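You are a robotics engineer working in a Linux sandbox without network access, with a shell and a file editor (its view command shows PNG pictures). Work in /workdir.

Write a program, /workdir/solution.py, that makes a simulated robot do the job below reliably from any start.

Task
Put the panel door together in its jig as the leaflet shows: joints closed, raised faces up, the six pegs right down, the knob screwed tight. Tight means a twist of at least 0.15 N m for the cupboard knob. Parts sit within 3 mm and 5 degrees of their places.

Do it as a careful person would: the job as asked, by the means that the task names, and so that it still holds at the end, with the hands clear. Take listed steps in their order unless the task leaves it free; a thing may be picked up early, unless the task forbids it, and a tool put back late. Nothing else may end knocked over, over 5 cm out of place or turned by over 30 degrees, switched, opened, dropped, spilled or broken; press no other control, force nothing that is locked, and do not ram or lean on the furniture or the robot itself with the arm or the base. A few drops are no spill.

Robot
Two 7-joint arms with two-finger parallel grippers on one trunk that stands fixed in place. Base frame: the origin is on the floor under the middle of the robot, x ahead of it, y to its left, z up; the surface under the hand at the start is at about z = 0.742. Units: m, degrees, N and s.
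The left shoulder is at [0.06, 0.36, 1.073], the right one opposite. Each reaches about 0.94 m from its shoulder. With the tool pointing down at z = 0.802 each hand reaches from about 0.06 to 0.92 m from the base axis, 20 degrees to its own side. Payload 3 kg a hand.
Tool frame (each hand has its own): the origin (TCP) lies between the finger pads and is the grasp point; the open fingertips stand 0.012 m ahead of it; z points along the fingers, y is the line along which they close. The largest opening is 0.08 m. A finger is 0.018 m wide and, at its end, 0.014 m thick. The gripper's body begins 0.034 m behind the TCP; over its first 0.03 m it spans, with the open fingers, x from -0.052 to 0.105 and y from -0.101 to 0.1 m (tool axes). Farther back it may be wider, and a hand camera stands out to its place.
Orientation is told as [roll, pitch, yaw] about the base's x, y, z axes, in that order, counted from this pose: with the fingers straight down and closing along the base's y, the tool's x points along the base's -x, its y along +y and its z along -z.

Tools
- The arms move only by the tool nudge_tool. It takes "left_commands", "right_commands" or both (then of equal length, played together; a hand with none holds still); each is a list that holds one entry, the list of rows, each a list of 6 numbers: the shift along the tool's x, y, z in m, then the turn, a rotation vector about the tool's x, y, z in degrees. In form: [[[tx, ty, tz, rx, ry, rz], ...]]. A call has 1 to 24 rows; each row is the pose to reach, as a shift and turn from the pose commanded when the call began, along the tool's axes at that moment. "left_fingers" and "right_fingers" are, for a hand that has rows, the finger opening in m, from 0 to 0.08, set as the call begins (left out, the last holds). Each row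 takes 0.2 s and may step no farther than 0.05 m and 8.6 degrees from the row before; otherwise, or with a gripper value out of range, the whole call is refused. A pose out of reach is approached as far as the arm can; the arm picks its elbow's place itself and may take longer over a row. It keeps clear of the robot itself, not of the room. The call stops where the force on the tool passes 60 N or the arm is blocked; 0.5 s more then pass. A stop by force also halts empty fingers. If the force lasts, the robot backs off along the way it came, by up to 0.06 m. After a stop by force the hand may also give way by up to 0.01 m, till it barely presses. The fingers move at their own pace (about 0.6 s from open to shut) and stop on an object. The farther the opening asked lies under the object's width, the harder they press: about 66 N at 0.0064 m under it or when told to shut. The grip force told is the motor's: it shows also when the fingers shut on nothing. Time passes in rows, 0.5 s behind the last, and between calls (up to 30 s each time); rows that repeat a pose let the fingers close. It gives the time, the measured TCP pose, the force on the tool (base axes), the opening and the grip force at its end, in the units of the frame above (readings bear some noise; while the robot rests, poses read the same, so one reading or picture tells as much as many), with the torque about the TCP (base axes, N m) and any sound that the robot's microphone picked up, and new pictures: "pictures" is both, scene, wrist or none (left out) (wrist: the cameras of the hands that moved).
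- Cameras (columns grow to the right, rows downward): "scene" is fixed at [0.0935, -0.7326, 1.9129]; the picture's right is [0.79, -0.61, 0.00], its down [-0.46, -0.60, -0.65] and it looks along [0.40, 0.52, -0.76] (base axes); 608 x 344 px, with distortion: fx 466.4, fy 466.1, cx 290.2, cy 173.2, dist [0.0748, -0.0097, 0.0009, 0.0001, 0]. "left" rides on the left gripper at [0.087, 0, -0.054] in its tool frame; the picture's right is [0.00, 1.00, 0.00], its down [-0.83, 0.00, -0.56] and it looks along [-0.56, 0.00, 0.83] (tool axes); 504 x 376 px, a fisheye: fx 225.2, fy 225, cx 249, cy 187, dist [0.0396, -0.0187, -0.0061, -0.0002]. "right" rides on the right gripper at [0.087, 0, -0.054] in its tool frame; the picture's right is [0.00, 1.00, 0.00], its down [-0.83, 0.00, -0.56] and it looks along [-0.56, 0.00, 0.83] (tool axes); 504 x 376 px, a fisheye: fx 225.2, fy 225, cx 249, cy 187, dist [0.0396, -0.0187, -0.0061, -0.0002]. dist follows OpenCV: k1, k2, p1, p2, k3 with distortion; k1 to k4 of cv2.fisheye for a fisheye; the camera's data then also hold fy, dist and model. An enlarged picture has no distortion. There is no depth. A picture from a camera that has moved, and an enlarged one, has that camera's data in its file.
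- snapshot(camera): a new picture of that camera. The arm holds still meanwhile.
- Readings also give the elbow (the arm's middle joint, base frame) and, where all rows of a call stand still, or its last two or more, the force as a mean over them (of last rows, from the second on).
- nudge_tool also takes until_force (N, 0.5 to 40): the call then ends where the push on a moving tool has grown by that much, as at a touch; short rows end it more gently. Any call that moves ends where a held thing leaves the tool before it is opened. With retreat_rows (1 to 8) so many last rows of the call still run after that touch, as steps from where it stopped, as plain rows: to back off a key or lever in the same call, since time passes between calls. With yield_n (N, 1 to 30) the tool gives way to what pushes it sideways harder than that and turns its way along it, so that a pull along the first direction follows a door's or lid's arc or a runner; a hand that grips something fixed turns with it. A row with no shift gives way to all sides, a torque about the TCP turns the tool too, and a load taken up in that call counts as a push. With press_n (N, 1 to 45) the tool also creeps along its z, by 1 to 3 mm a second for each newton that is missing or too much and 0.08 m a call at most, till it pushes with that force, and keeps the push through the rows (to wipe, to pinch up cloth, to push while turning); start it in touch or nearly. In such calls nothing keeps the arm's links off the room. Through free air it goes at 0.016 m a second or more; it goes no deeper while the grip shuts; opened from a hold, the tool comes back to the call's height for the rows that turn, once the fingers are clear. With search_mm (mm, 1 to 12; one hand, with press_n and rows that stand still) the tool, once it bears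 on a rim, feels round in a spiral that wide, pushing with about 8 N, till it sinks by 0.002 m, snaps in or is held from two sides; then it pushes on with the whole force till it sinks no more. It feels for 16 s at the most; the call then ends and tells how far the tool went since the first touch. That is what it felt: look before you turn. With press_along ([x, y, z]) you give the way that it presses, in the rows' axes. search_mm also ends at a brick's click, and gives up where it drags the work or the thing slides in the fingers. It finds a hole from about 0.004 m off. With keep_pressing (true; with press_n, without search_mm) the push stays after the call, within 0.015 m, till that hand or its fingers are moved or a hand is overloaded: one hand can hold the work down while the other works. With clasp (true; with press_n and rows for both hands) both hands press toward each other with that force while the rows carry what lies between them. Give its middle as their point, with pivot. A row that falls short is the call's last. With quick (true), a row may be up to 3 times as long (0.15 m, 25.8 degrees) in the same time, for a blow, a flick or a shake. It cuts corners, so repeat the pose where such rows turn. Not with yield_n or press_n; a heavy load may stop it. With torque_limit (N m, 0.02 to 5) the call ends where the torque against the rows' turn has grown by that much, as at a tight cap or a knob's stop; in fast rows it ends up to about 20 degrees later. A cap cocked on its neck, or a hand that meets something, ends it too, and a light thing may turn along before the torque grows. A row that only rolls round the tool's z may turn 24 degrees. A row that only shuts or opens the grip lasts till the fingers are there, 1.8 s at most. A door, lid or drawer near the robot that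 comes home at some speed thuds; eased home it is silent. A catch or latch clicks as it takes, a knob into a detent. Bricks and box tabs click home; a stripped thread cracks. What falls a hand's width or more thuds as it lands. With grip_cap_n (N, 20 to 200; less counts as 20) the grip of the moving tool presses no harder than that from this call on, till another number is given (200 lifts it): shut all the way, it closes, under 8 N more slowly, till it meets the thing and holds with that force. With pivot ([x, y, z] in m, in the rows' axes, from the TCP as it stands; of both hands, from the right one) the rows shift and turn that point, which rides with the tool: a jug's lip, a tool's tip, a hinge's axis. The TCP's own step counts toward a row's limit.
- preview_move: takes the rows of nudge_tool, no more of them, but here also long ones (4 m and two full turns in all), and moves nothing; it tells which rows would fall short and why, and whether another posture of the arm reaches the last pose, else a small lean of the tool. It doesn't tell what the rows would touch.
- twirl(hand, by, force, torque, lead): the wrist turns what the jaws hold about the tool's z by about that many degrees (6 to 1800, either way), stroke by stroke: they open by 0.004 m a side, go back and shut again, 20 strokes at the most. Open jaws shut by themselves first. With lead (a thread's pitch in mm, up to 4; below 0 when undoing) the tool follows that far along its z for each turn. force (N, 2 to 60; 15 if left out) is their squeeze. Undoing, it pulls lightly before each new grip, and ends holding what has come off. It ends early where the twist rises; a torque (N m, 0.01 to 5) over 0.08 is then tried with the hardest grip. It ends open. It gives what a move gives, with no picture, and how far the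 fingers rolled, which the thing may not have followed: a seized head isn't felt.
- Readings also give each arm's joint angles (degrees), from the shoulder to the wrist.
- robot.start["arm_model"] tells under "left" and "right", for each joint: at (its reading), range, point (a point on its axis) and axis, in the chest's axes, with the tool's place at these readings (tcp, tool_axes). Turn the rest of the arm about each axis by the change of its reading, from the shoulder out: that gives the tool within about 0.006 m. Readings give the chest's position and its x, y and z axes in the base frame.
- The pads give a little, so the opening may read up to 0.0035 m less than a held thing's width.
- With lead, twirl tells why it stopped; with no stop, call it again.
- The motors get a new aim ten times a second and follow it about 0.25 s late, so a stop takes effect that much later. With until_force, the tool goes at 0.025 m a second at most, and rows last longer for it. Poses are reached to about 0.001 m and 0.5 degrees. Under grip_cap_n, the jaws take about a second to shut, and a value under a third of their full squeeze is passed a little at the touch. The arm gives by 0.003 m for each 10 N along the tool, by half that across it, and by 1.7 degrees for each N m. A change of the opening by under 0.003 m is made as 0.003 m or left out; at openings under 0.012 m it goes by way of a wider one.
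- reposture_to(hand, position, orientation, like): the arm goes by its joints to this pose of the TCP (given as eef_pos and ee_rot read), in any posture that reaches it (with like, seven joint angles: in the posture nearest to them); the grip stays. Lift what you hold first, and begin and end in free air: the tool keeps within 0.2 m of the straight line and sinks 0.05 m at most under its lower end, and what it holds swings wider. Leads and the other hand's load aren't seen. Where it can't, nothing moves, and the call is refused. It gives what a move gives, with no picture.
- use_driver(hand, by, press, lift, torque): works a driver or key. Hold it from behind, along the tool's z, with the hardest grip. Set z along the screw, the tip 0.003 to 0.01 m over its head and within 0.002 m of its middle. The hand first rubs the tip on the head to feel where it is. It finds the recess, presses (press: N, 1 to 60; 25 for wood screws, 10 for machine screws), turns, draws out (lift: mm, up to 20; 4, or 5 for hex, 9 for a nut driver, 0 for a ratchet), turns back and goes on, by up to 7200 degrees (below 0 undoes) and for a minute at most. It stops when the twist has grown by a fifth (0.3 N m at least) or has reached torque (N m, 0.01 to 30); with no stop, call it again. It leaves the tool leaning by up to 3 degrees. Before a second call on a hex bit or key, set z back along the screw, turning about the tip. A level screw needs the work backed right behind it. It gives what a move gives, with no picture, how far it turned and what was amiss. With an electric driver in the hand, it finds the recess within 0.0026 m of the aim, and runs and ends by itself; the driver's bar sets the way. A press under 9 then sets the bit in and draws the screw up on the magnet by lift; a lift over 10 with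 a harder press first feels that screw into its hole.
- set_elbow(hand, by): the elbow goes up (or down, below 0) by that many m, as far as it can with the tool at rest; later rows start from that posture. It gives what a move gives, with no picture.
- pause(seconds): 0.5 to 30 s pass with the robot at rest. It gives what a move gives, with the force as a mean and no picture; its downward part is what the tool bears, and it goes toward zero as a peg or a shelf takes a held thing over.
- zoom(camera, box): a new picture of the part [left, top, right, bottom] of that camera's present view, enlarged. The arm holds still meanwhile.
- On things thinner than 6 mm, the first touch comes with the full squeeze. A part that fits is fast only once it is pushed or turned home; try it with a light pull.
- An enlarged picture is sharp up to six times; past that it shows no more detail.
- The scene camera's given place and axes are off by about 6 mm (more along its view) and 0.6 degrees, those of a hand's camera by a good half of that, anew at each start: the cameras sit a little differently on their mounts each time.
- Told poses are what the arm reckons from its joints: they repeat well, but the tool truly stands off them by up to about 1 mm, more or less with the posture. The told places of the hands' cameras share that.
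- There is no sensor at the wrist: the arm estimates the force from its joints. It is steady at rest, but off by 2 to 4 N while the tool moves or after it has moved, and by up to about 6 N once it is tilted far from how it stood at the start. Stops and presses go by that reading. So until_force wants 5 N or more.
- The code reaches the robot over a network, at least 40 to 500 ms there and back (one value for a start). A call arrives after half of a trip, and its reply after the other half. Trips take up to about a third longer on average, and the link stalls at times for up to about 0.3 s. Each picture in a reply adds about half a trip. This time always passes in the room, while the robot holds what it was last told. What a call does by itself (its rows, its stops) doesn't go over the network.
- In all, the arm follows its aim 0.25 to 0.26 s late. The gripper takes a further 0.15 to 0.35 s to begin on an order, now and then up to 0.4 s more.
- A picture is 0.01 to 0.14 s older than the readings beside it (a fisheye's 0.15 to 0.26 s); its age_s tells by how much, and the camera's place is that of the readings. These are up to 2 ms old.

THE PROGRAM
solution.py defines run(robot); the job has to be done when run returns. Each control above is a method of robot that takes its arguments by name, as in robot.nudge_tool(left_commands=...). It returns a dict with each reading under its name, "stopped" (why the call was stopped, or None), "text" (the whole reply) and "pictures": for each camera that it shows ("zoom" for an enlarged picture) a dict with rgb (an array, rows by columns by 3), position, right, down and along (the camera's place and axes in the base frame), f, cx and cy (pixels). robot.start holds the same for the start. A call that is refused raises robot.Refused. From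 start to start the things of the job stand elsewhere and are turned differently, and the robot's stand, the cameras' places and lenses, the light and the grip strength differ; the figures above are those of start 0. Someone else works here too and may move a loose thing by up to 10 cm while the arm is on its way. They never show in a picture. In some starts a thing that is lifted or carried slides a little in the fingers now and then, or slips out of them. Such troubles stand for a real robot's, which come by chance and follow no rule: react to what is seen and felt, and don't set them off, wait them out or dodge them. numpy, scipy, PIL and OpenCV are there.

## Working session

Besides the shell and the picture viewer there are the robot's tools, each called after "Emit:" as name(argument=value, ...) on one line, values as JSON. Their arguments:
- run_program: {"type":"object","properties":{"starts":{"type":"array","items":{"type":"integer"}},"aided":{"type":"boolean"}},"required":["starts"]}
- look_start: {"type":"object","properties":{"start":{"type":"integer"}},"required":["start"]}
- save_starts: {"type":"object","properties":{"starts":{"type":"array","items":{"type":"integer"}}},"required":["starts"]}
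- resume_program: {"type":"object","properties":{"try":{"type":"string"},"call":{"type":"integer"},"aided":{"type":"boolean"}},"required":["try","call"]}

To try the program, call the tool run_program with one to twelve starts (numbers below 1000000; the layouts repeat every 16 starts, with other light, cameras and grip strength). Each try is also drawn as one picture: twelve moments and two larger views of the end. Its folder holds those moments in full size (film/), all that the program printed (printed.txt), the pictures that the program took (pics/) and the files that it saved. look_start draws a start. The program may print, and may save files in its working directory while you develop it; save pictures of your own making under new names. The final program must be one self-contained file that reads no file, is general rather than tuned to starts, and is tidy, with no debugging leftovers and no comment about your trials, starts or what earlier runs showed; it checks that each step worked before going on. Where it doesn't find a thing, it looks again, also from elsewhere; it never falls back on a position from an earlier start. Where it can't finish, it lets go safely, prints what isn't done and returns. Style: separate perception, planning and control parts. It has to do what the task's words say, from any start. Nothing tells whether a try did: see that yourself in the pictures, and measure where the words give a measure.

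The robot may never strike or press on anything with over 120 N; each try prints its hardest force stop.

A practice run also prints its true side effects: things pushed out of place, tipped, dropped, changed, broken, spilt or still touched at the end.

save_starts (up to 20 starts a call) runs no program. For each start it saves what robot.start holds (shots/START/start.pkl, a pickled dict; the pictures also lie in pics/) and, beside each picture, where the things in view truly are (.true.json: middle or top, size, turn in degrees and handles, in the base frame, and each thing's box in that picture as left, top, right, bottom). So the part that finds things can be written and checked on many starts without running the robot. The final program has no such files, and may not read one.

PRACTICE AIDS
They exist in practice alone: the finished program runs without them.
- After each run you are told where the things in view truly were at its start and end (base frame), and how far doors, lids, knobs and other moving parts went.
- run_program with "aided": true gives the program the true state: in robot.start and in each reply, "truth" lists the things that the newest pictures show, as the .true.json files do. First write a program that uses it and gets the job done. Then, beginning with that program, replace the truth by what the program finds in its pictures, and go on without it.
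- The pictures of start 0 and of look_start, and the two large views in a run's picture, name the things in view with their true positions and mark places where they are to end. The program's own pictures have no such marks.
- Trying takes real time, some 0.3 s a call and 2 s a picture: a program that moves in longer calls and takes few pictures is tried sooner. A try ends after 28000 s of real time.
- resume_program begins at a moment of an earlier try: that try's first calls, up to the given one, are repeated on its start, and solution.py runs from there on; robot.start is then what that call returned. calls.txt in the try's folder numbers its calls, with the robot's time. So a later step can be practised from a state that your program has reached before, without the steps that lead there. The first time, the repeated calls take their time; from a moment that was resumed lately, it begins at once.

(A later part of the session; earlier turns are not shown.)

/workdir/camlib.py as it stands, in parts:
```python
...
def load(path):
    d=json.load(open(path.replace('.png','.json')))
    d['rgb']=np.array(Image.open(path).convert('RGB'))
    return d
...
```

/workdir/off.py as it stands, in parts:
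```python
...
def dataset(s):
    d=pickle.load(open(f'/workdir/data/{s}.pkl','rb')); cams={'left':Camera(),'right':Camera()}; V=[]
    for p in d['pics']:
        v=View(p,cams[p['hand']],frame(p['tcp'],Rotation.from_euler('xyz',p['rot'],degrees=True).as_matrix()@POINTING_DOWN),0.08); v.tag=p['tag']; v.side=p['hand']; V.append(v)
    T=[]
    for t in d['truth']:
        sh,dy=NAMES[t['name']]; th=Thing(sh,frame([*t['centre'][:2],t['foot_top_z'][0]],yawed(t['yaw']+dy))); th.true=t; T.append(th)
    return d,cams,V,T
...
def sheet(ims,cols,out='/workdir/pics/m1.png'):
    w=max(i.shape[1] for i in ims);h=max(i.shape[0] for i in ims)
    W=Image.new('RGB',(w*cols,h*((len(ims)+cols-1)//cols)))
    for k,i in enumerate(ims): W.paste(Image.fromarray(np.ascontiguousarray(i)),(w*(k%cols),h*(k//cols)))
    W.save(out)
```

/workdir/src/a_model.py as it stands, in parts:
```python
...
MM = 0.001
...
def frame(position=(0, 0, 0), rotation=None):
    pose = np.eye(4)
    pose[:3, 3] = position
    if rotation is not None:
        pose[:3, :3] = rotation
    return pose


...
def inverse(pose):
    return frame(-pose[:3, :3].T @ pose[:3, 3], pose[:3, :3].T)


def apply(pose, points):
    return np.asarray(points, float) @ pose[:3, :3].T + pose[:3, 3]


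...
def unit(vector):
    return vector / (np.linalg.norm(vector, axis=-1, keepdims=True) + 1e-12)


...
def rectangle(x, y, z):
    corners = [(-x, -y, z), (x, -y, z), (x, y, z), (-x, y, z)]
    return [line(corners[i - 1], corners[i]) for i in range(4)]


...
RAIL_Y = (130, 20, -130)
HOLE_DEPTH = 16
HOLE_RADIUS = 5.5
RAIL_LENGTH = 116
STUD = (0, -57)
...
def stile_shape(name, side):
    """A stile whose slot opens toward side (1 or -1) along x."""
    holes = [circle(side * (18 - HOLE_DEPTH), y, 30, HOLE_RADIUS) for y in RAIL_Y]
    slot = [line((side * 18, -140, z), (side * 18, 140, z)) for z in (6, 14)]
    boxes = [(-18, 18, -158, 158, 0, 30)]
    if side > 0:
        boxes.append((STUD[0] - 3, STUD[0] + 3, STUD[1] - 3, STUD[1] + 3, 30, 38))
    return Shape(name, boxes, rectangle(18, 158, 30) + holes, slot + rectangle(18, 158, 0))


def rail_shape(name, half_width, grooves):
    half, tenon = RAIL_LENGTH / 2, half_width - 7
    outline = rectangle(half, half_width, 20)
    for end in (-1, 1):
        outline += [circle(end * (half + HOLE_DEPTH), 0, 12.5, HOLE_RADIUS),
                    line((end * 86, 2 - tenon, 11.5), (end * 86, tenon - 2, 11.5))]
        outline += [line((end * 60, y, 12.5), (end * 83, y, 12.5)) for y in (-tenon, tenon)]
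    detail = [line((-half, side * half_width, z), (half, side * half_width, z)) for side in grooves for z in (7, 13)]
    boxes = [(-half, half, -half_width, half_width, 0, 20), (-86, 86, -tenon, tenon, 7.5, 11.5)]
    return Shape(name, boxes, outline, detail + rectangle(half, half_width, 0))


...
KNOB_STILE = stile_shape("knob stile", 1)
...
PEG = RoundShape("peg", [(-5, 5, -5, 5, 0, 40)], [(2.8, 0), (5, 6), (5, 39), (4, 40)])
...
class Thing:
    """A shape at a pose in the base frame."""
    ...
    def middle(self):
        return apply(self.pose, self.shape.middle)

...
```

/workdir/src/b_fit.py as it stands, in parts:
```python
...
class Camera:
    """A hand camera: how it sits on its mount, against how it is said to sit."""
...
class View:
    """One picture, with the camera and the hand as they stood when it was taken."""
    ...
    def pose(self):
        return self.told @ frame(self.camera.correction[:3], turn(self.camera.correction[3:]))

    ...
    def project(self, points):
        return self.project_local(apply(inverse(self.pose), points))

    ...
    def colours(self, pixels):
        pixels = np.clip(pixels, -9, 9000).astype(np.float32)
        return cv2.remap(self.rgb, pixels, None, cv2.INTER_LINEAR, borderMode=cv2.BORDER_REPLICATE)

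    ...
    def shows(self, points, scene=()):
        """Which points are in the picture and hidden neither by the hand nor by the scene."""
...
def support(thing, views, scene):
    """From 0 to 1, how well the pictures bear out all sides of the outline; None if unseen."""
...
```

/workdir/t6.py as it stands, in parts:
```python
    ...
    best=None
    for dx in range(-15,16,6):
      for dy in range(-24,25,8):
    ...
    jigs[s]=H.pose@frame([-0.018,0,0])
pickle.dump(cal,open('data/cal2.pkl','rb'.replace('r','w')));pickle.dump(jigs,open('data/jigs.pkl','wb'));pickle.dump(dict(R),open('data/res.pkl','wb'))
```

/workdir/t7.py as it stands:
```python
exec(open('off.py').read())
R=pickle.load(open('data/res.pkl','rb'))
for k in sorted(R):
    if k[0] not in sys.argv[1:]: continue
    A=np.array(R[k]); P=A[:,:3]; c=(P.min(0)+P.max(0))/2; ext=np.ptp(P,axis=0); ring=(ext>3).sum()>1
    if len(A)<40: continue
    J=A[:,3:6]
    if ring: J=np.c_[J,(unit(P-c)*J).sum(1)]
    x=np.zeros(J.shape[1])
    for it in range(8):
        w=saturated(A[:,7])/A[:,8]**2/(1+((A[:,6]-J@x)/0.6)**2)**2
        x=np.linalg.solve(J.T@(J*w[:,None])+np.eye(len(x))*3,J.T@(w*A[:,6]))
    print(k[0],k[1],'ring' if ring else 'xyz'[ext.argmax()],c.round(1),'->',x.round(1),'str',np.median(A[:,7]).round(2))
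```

```bash
cd /workdir; python3 - <<'E'
s=open('src/a_model.py').read()
s=s.replace('y, 30, HOLE_RADIUS) for y in RAIL_Y','y, 20, 5.05) for y in RAIL_Y').replace('for z in (6, 14)]','for z in (7, 13)]').replace('158, 0, 30)]','158, 0, 20)]').replace('30, 38))','20, 30))').replace('rectangle(18, 158, 30)','rectangle(18, 158, 20)').replace('0, 12.5, HOLE_RADIUS)','0, 12.5, 5.5)').replace('HOLE_RADIUS = 5.5\n','')
open('src/a_model.py','w').write(s)
E
sed -i 's/for dx in range(-15,16,6)/for dx in range(-33,16,6)/' t6.py; python3 t6.py | cut -c1-100; python3 t7.py 'hinge stile' 'knob stile' | grep -E 'ring| [78] '
cat > t8.py <<'E'
exec(open('off.py').read())
cal=pickle.load(open('data/cal2.pkl','rb'));jigs=pickle.load(open('data/jigs.pkl','rb'))
def crop(V,F,x0,x1,y0,y1,z,res,grid=10,tags='z'):
    X,Y=np.meshgrid(np.arange(x1,x0,-res),np.arange(y1,y0,-res),indexing='ij')
    P=apply(F,np.stack([X,Y,0*X+z],-1)*MM); best=np.full(X.shape,-9.); im=np.zeros((*X.shape,3))
    for v in V:
        uv=v.project(P); q=unit(v.eye-P[P.shape[0]//2,P.shape[1]//2])[2]+0.15*(v.tag[-1]=='z')+0*X
        if res>0.5: q=unit(v.eye-P)[...,2]
        q=np.where(v.shows(P.reshape(-1,3)).reshape(X.shape),q,-10); m=q>best; best[m]=q[m]; im[m]=v.colours(uv)[m]
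    im=np.clip(im*110/np.median(im),0,255).astype(np.uint8)
    for x in range(int(np.ceil(x0/grid))*grid,x1,grid):
        cv2.putText(im,str(x),(0,int((x1-x)/res)+4),0,.35,(255,255,0))
        for y in range(int(np.ceil(y0/grid))*grid,y1,grid):
            cv2.drawMarker(im,(int(round((y1-y)/res)),int(round((x1-x)/res))),(0,255,255),0,3); cv2.putText(im,str(y),(int((y1-y)/res)-10,10),0,.35,(255,255,0))
    return im
s=13
d,cams,V,T=dataset(s)
for h in cams: cams[h].correction=cal[s,h]
K=[t for t in T if t.shape is KNOB_STILE][0]; fit([K],V,T,LEVEL,(6*MM,4*MM,2*MM,MM)); print(support(K,V,T),inverse(jigs[s])@K.pose*1000)
a=crop(V,jigs[s],-340,130,-620,620,0,0.9,50)
b=crop(V,jigs[s],-50,70,140,380,16,0.3);c=crop(V,K.pose,-60,60,-150,20,20,0.3)
sheet([a,np.hstack([b,c])],1)
for t in T:
    if t.shape is PEG: fit([t],V,T,LEVEL); print(apply(inverse(jigs[s]),t.pose[:3,3])/MM,support(t,V,T))
E
python3 t8.py
```

```text
0 hinge 0.93 [748.98  75.17 763.76] fisheye diff rms [0.24 0.24 0.42] [[-2.2, 2.0, -3.3, -0.2, -0.1,
2 hinge 0.57 [794.98 239.17 764.89] fisheye diff rms [0.16 0.36 0.68] [[-1.5, 1.0, 5.2, -0.1, 0.4, 0
  weak peg 0.4919734647961847
3 hinge 0.84 [837.    76.24 762.22] fisheye diff rms [0.11 0.19 0.28] [[0.9, -2.8, 6.8, -0.0, -0.1, 
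  weak end rail 0.13021753957730517
4 hinge 0.78 [675.94 197.29 762.15] fisheye diff rms [0.2  0.66 1.28] [[-1.6, -2.4, -7.9, -0.5, 0.1,
6 hinge 0.79 [657.99 137.36 752.9 ] fisheye diff rms [0.2  0.36 0.93] [[-6.4, 1.7, 3.0, 0.2, 0.1, -0
  weak peg 0.48779169012800705
8 hinge 0.81 [724.57  83.05 768.57] fisheye diff rms [0.13 0.16 0.42] [[-1.2, 2.0, -5.3, -0.2, -0.1,
9 hinge 0.66 [708.78 -24.92 762.61] fisheye diff rms [0.19 0.23 0.83] [[-1.7, 2.1, 4.2, -0.4, 0.2, -
  weak peg 0.469952837134057
10 hinge 0.52 [756.88  47.38 757.32] fisheye diff rms [0.26 0.17 0.54] [[-1.8, 2.3, 5.6, 0.2, 0.4, 0
12 hinge 0.5 [784.48  80.61 764.23] fisheye diff rms [0.12 0.28 0.48] [[-2.5, 0.6, 10.2, 0.0, 0.0, 0
13 hinge 0.94 [750.26  47.31 769.6 ] fisheye diff rms [0.22 0.23 0.5 ] [[-0.3, 3.7, 8.6, -0.1, 0.3, 
14 hinge 0.67 [668.92  85.11 767.57] fisheye diff rms [0.49 0.26 0.77] [[-1.7, 1.0, -0.4, 0.1, 0.1, 
15 hinge 0.71 [769.99 113.39 759.91] fisheye diff rms [0.2  0.18 0.59] [[-0.5, 1.5, -4.7, -0.0, 0.2,
hinge stile 4 ring [ -2. 130.  20.] -> [ 0.  0.  0. -0.] str 0.91
hinge stile 5 ring [-2. 20. 20.] -> [ 0.   0.   0.2 -0. ] str 0.87
hinge stile 6 ring [  -2. -130.   20.] -> [ 0.   0.1  0.1 -0.2] str 0.84
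hinge stile 7 y [-18.   0.   7.] -> [-0.6 -0.   1. ] str 0.24
hinge stile 8 y [-18.   0.  13.] -> [ 0.9  0.  -0.4] str 0.6
knob stile 4 ring [  2. 130.  20.] -> [-0.   0.  -0.1  0. ] str 0.86
knob stile 5 ring [ 2. 20. 20.] -> [-0.  -0.   0.2 -0. ] str 0.96
knob stile 6 ring [   2. -130.   20.] -> [-0.  -0.1 -0.1 -0. ] str 0.95
knob stile 7 y [18.  0.  7.] -> [-0.1 -0.   0.6] str 0.39
knob stile 8 y [18.  0. 13.] -> [ 0.  -0.   0.3] str 0.44
0.8692934133681454 [[1000.     -1.81    0.   -254.56]
 [   1.81 1000.      0.      0.12]
 [   0.      0.   1000.     -0.16]
 [   0.      0.      0.   1000.  ]]
[-30.97 345.     1.47] 0.6229673881717261
[-31.02 302.99   1.59] 0.6318466547712004
[ -9.95 225.97  -0.25] 0.8988156307111146
[ 13.02 390.98  -0.42] 0.9300463486966395
[ 10.92 302.93   1.65] 0.6449336000254351
[ 11.04 261.03   1.39] 0.5892263429359464
```

View /workdir/pics/m1.png

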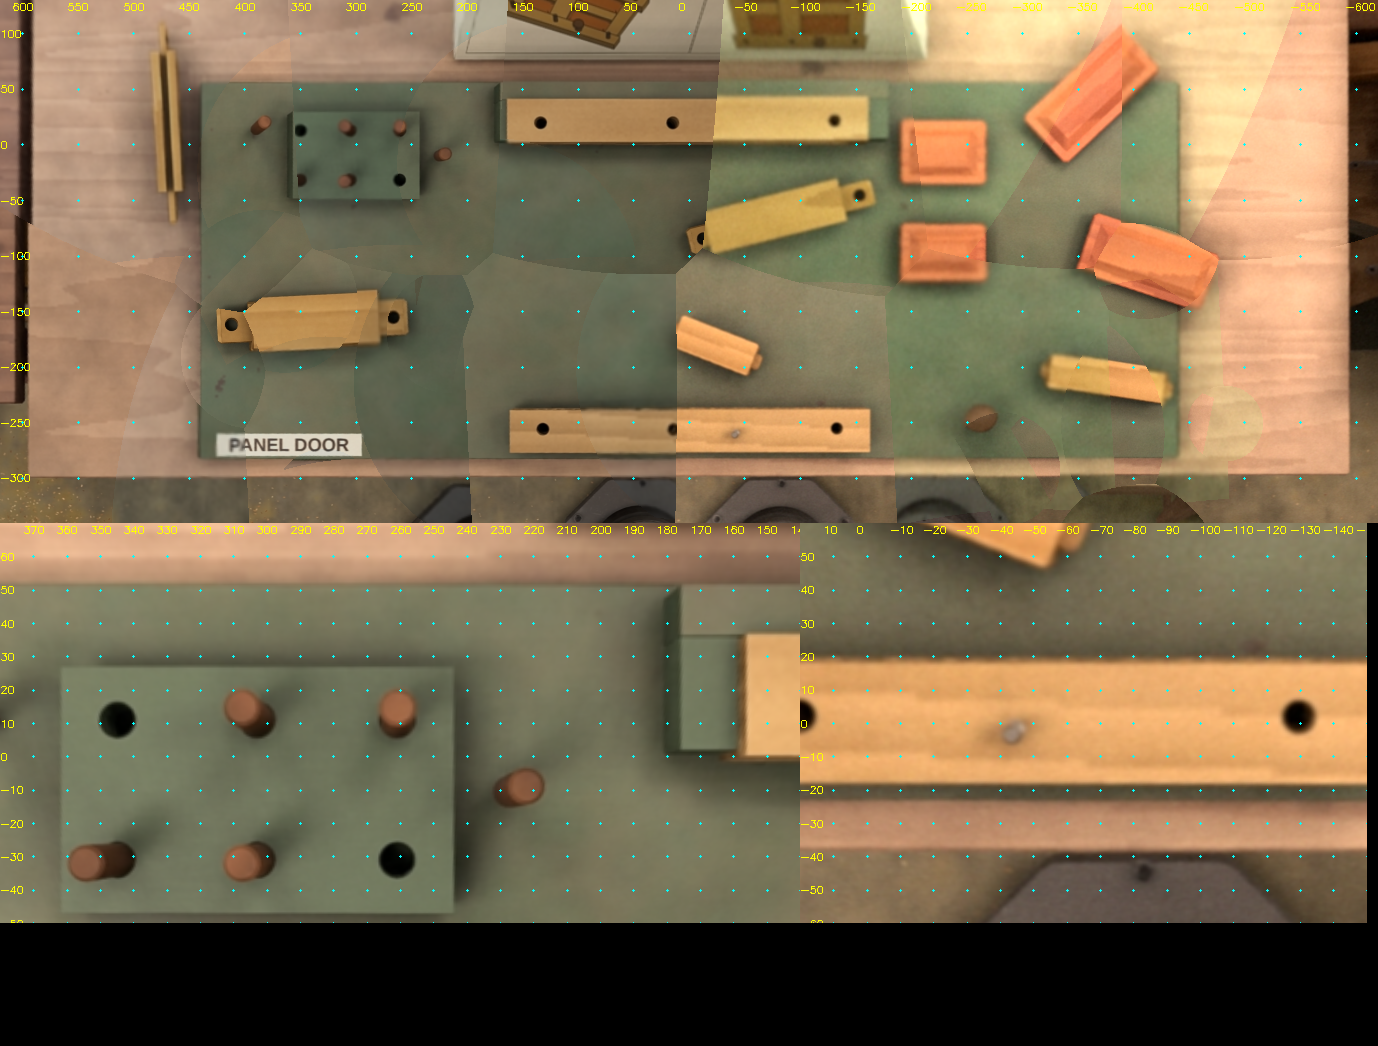

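```bash
cd /workdir; sed -n '1,16p' t8.py > crop.py; cat > t9.py <<'E'
exec(open('crop.py').read())
import camlib
def one(f,s,h):
    c=Camera(); c.correction=cal[s,h]; return View(camlib.load(f),c,frame([0,0,5]),0.08)
def side(v,p,w,z0,z1,res=0.1):
    a=unit(np.cross(UP,v.eye-p)); Z,A=np.meshgrid(np.arange(z1,z0,-res),np.arange(-w,w,res),indexing='ij')
    im=v.colours(v.project(p+(Z[...,None]*UP+A[...,None]*a)*MM)); im=np.clip(im*1.5,0,255).astype(np.uint8)
    for z in range(z0,z1,5):
        cv2.putText(im,str(z),(0,int((z1-z)/res)+4),0,.35,(255,255,0))
        for y in range(-w,w,5): cv2.drawMarker(im,(int((y+w)/res),int((z1-z)/res)),(0,255,255),0,3)
    return im
s=10
d,cams,V,T=dataset(s)
for h in cams: cams[h].correction=cal[s,h]
v1=one('runs/006_start10/pics/045_zoom.png',s,'right'); v2=one('runs/006_start10/pics/004_zoom.png',s,'left')
K=Thing(KNOB,frame([0.485,-0.146,0.746])); fit([K],V+[v1],T,FLAT,(6*MM,4*MM,2*MM)); print(K.pose[:3,3],support(K,V,T))
P=[t for t in T if t.shape is PEG and abs(t.middle[1]-0.272)<.01][0]; fit([P],V+[v2],T,FLAT)
ims=[side(v1,K.pose[:3,3],20,-10,45),side(v2,P.pose[:3,3],15,-10,45)]
# stud by triangulating the least-saturated blob
for s in (8,9,14,4,0):
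    d,cams,V,T=dataset(s)
    for h in cams: cams[h].correction=cal[s,h]
    S=[t for t in T if t.shape is KNOB_STILE][0]; fit([S],V,T,LEVEL,(6*MM,4*MM,2*MM,MM))
    p=apply(S.pose,np.array([-2,-46,20])*MM)
    vs=[v for v in V if v.shows(p[None])[0] and unit(v.eye-p)[2]<0.8]
    v=max(vs,key=lambda v:v.focal[0]/np.linalg.norm(v.eye-p)); ims.append(side(v,p,10,-20,35)); print(s,unit(np.cross(UP,v.eye-p))@S.pose[:3,:3],unit(v.eye-p)[2])
top=np.hstack(ims)
ims=[]
for s in STARTS:
    d,cams,V,T=dataset(s)
    for h in cams: cams[h].correction=cal[s,h]
    ims.append(crop([v for v in V if v.tag=='survey'],jigs[s],-340,160,-680,680,-12,2.6,100))
bot=np.vstack([np.hstack(ims[i:i+3]) for i in range(0,12,3)])
sheet([top,bot],1)
E
python3 t9.py
```

```text
[ 0.49 -0.14  0.74] 0.8562480648670807
8 [0.98 0.18 0.  ] 0.7832917663613113
9 [-0.53  0.85  0.  ] 0.38946018226812007
14 [-0.95  0.3   0.  ] 0.6913814241482698
4 [-0.98  0.21  0.  ] 0.5731559413729357
0 [1.   0.03 0.  ] 0.536902567191459
```

View /workdir/pics/m1.png

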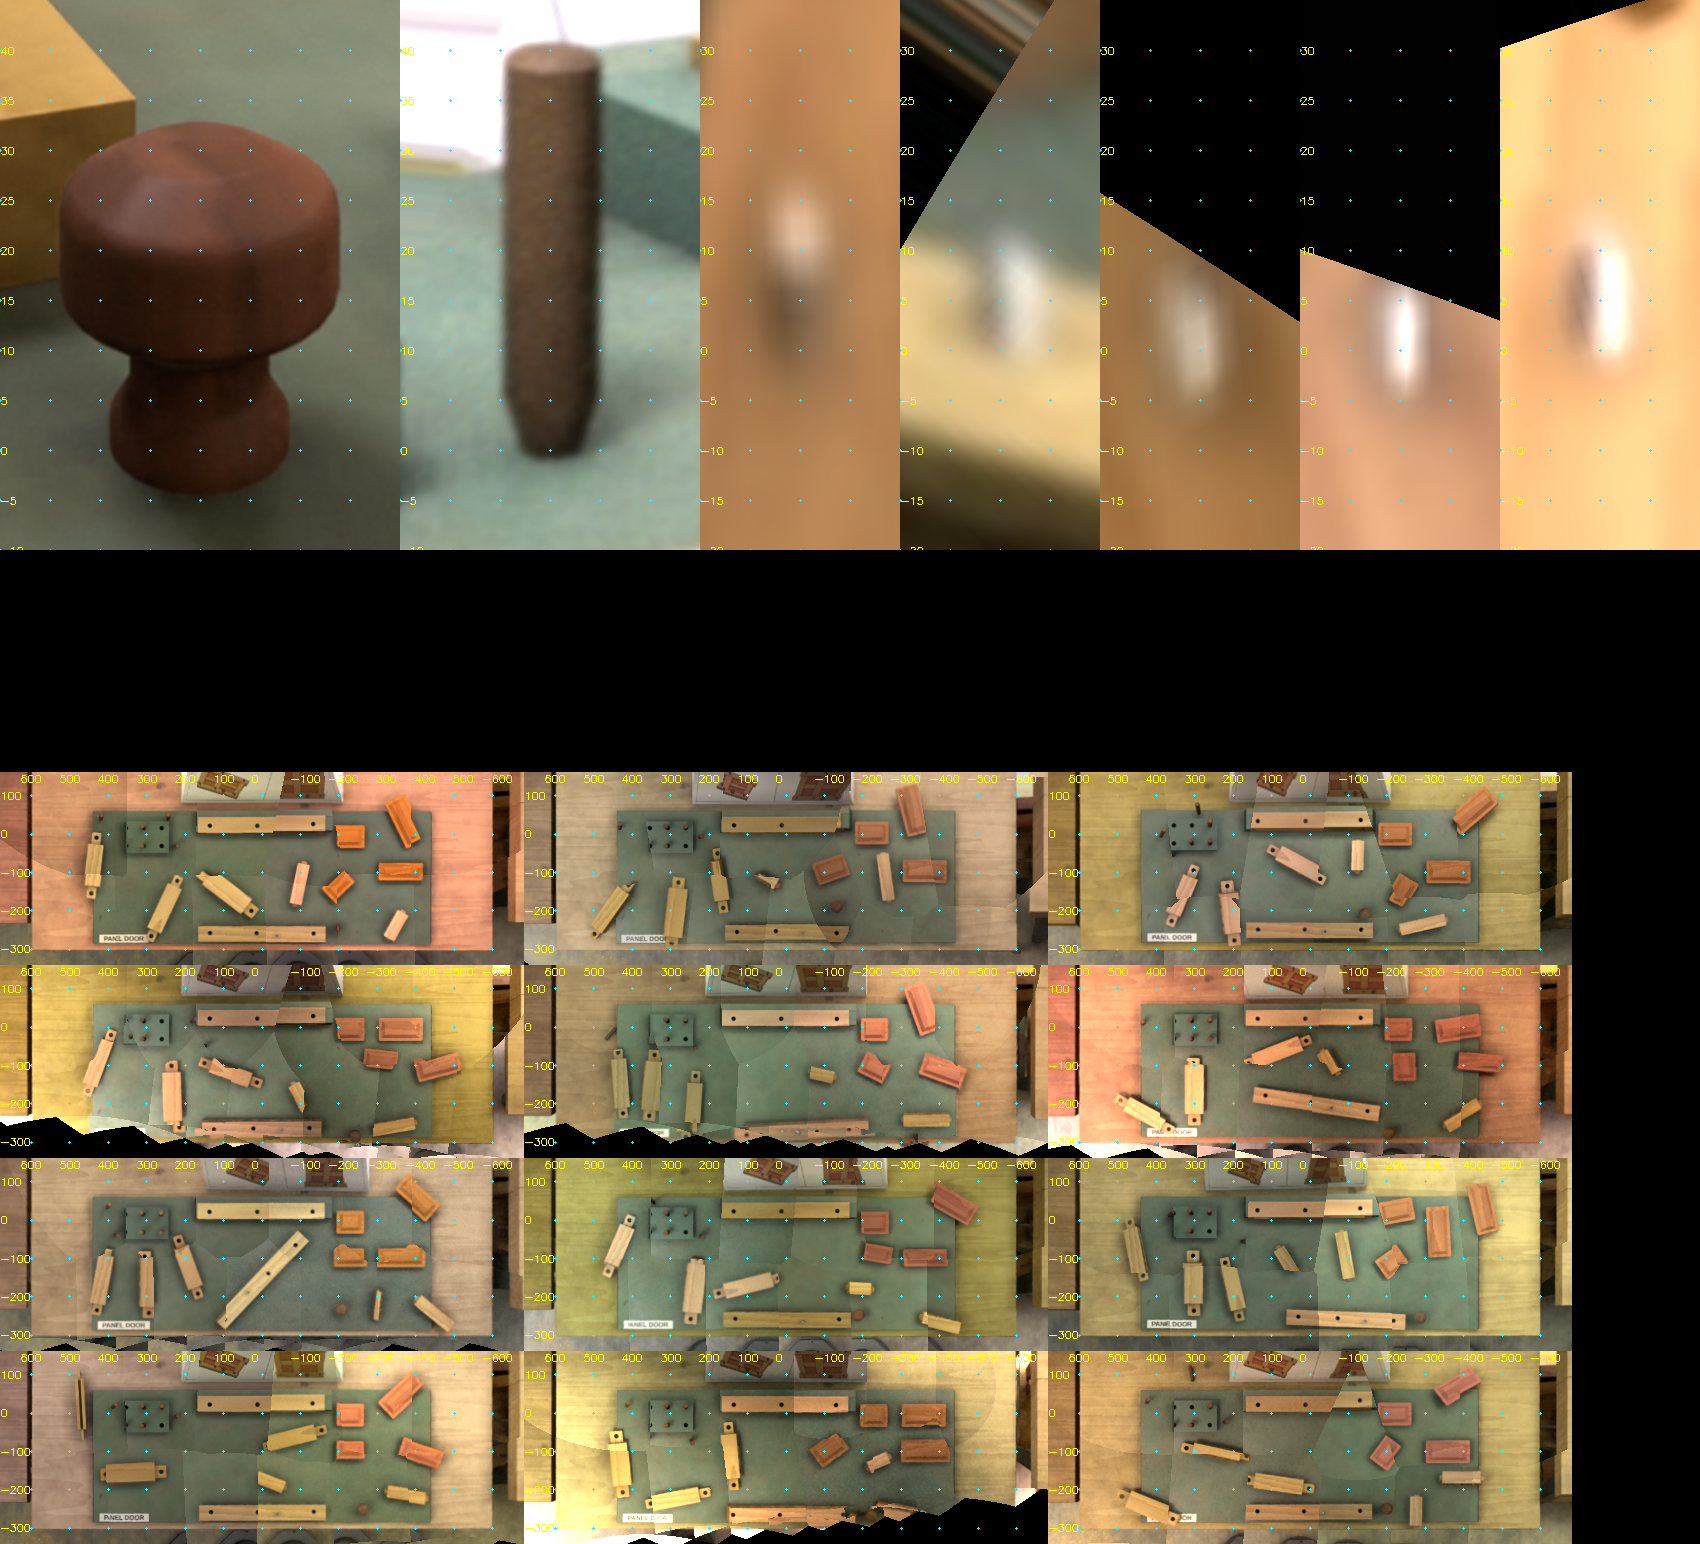

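```bash
cd /workdir; cat > t10.py <<'E'
exec(open('crop.py').read())
from collections import defaultdict
S=defaultdict(list); G=[]
for s in STARTS:
    d,cams,V,T=dataset(s)
    for h in cams: cams[h].correction=cal[s,h]
    T=[t for t in T if t.true['tilt']==0]
    for t in T: fit([t],V,T,LEVEL)
    B=apply(jigs[s],np.array([[x,y,0] for x in range(-270,50,20) for y in range(-430,431,20)])*MM)
    Tb=apply(jigs[s],np.array([[x,y,-12] for x in range(-270,150,20) for y in (-550,-500,500,550)])*MM)
    for v in V:
        col=lambda P: np.median(v.colours(v.project(P)[None])[0],0)
        for t in T:
          if t.shape is END_RAIL:
            for sd in(-1,1):
                P=apply(t.pose,np.array([[[x,sd*18,z] for x in range(-45,46,3)] for z in (17,16,15,12,11,10,9,8,5,4,3)])*MM)
                e=unit(v.eye-t.middle)@t.pose[:3,:3]; ang=np.degrees(np.arctan2(e[1]*sd,e[2]))
                if ang>30 and v.shows(P.reshape(-1,3),[o for o in T if o is not t]).all():
                    px=np.linalg.norm(v.project(P[0,15])-v.project(P[-1,15]))
                    if px>15: c=v.colours(v.project(P)).mean((1,2)); G.append((sd,round(ang),s,round(px),(c/c[:3].mean()).round(2)))
        if v.tag!='survey': continue
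        b=B[v.shows(B,T)]
        if len(b)<20: continue
        b=col(b); S['board abs'].append([b[0]/b[1],b[0]/b[2],b[1],b[0]])
        for n,P in [(t.shape.name,apply(t.pose,np.array([[x,y,t.shape.height/MM if t.shape is not KNOB_STILE else 20] for x in(-1,0,1) for y in(-1,0,1)])*MM)) for t in T]+[('pegside',apply(t.pose,[[0,0,.027]])) for t in T if t.shape is PEG]+[('table',Tb)]:
            P=P[v.shows(P)&(unit(v.eye-P)[:,2]>0.7)]
            if len(P): c=col(P)/b; S[n].append([c[0]/c[1],c[0]/c[2],c[1],c[0]])
for n,a in S.items(): print(n,'R/G, R/B, G, R',np.percentile(a,[2,50,98],axis=0).T.tolist().__repr__()[:0],*np.percentile(a,[2,50,98],axis=0).T)
for g in sorted(G,key=lambda g:g[:2]): print(*g)
E
python3 t10.py
```

```text
board abs R/G, R/B, G, R  [0.86 0.95 1.06] [1.09 1.21 1.41] [ 54.69  96.08 125.99] [ 54.77  88.77 122.02]
end rail R/G, R/B, G, R  [1.27 1.33 1.49] [1.36 1.64 1.9 ] [1.22 1.56 2.49] [1.67 2.07 3.43]
peg R/G, R/B, G, R  [1.24 1.38 1.6 ] [1.24 1.43 1.8 ] [0.62 0.81 1.13] [0.82 1.14 1.55]
pegside R/G, R/B, G, R  [1.31 1.54 1.98] [1.33 1.93 5.33] [0.17 0.38 0.93] [0.3  0.61 1.36]
table R/G, R/B, G, R  [1.17 1.25 1.52] [1.2  1.54 1.94] [1.33 1.6  2.32] [1.63 2.03 2.77]
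knob stile R/G, R/B, G, R  [1.23 1.35 1.48] [1.48 1.65 1.9 ] [1.04 1.27 1.69] [1.43 1.74 2.16]
lock rail R/G, R/B, G, R  [1.27 1.33 1.45] [1.38 1.67 1.9 ] [1.24 1.52 2.47] [1.71 2.07 3.39]
short panel R/G, R/B, G, R  [1.53 1.7  1.85] [1.59 2.   3.46] [0.79 1.07 1.27] [1.33 1.82 2.14]
short muntin R/G, R/B, G, R  [1.3  1.35 1.45] [1.43 1.67 2.  ] [1.06 1.35 1.67] [1.47 1.86 2.29]
long panel R/G, R/B, G, R  [1.54 1.71 1.87] [1.54 2.05 3.74] [0.9  1.1  1.29] [1.51 1.86 2.24]
long muntin R/G, R/B, G, R  [1.29 1.34 1.45] [1.4  1.65 2.03] [1.22 1.43 1.68] [1.62 1.89 2.32]
-1 31 2 16 [1.   1.   1.   0.73 0.76 0.8  0.84 0.92 0.81 0.81 0.81]
-1 31 3 17 [1.   1.   1.   0.8  0.85 0.93 1.01 1.1  0.93 0.91 0.88]
-1 32 0 15 [1.   1.   1.   0.64 0.66 0.7  0.74 0.83 0.85 0.85 0.85]
-1 38 6 24 [1.   1.   1.   0.8  0.83 0.86 0.91 1.   0.85 0.82 0.8 ]
-1 44 4 20 [1.   1.01 0.99 0.4  0.44 0.49 0.54 0.63 0.72 0.67 0.62]
-1 47 6 20 [1.   1.   1.   0.67 0.72 0.77 0.83 0.95 0.87 0.84 0.8 ]
1 31 9 16 [1.   1.   1.   1.   1.   0.99 0.98 0.97 0.92 0.91 0.9 ]
1 33 3 17 [1.01 1.   1.   1.   1.01 1.01 1.   0.99 0.95 0.93 0.91]
1 42 12 22 [1.01 1.   0.99 1.   1.01 1.   0.99 0.99 0.91 0.87 0.85]
1 47 15 24 [1.01 1.   0.99 1.02 1.02 1.01 1.02 1.02 0.97 0.95 0.93]
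1 48 14 24 [1.   1.   1.   1.01 1.01 1.   1.   0.99 0.93 0.92 0.89]
1 49 12 22 [1.01 1.   0.99 1.02 1.02 1.02 1.01 1.01 0.92 0.88 0.85]
1 51 6 21 [1.   1.   1.   1.01 1.01 1.   0.99 0.98 0.91 0.88 0.86]
```

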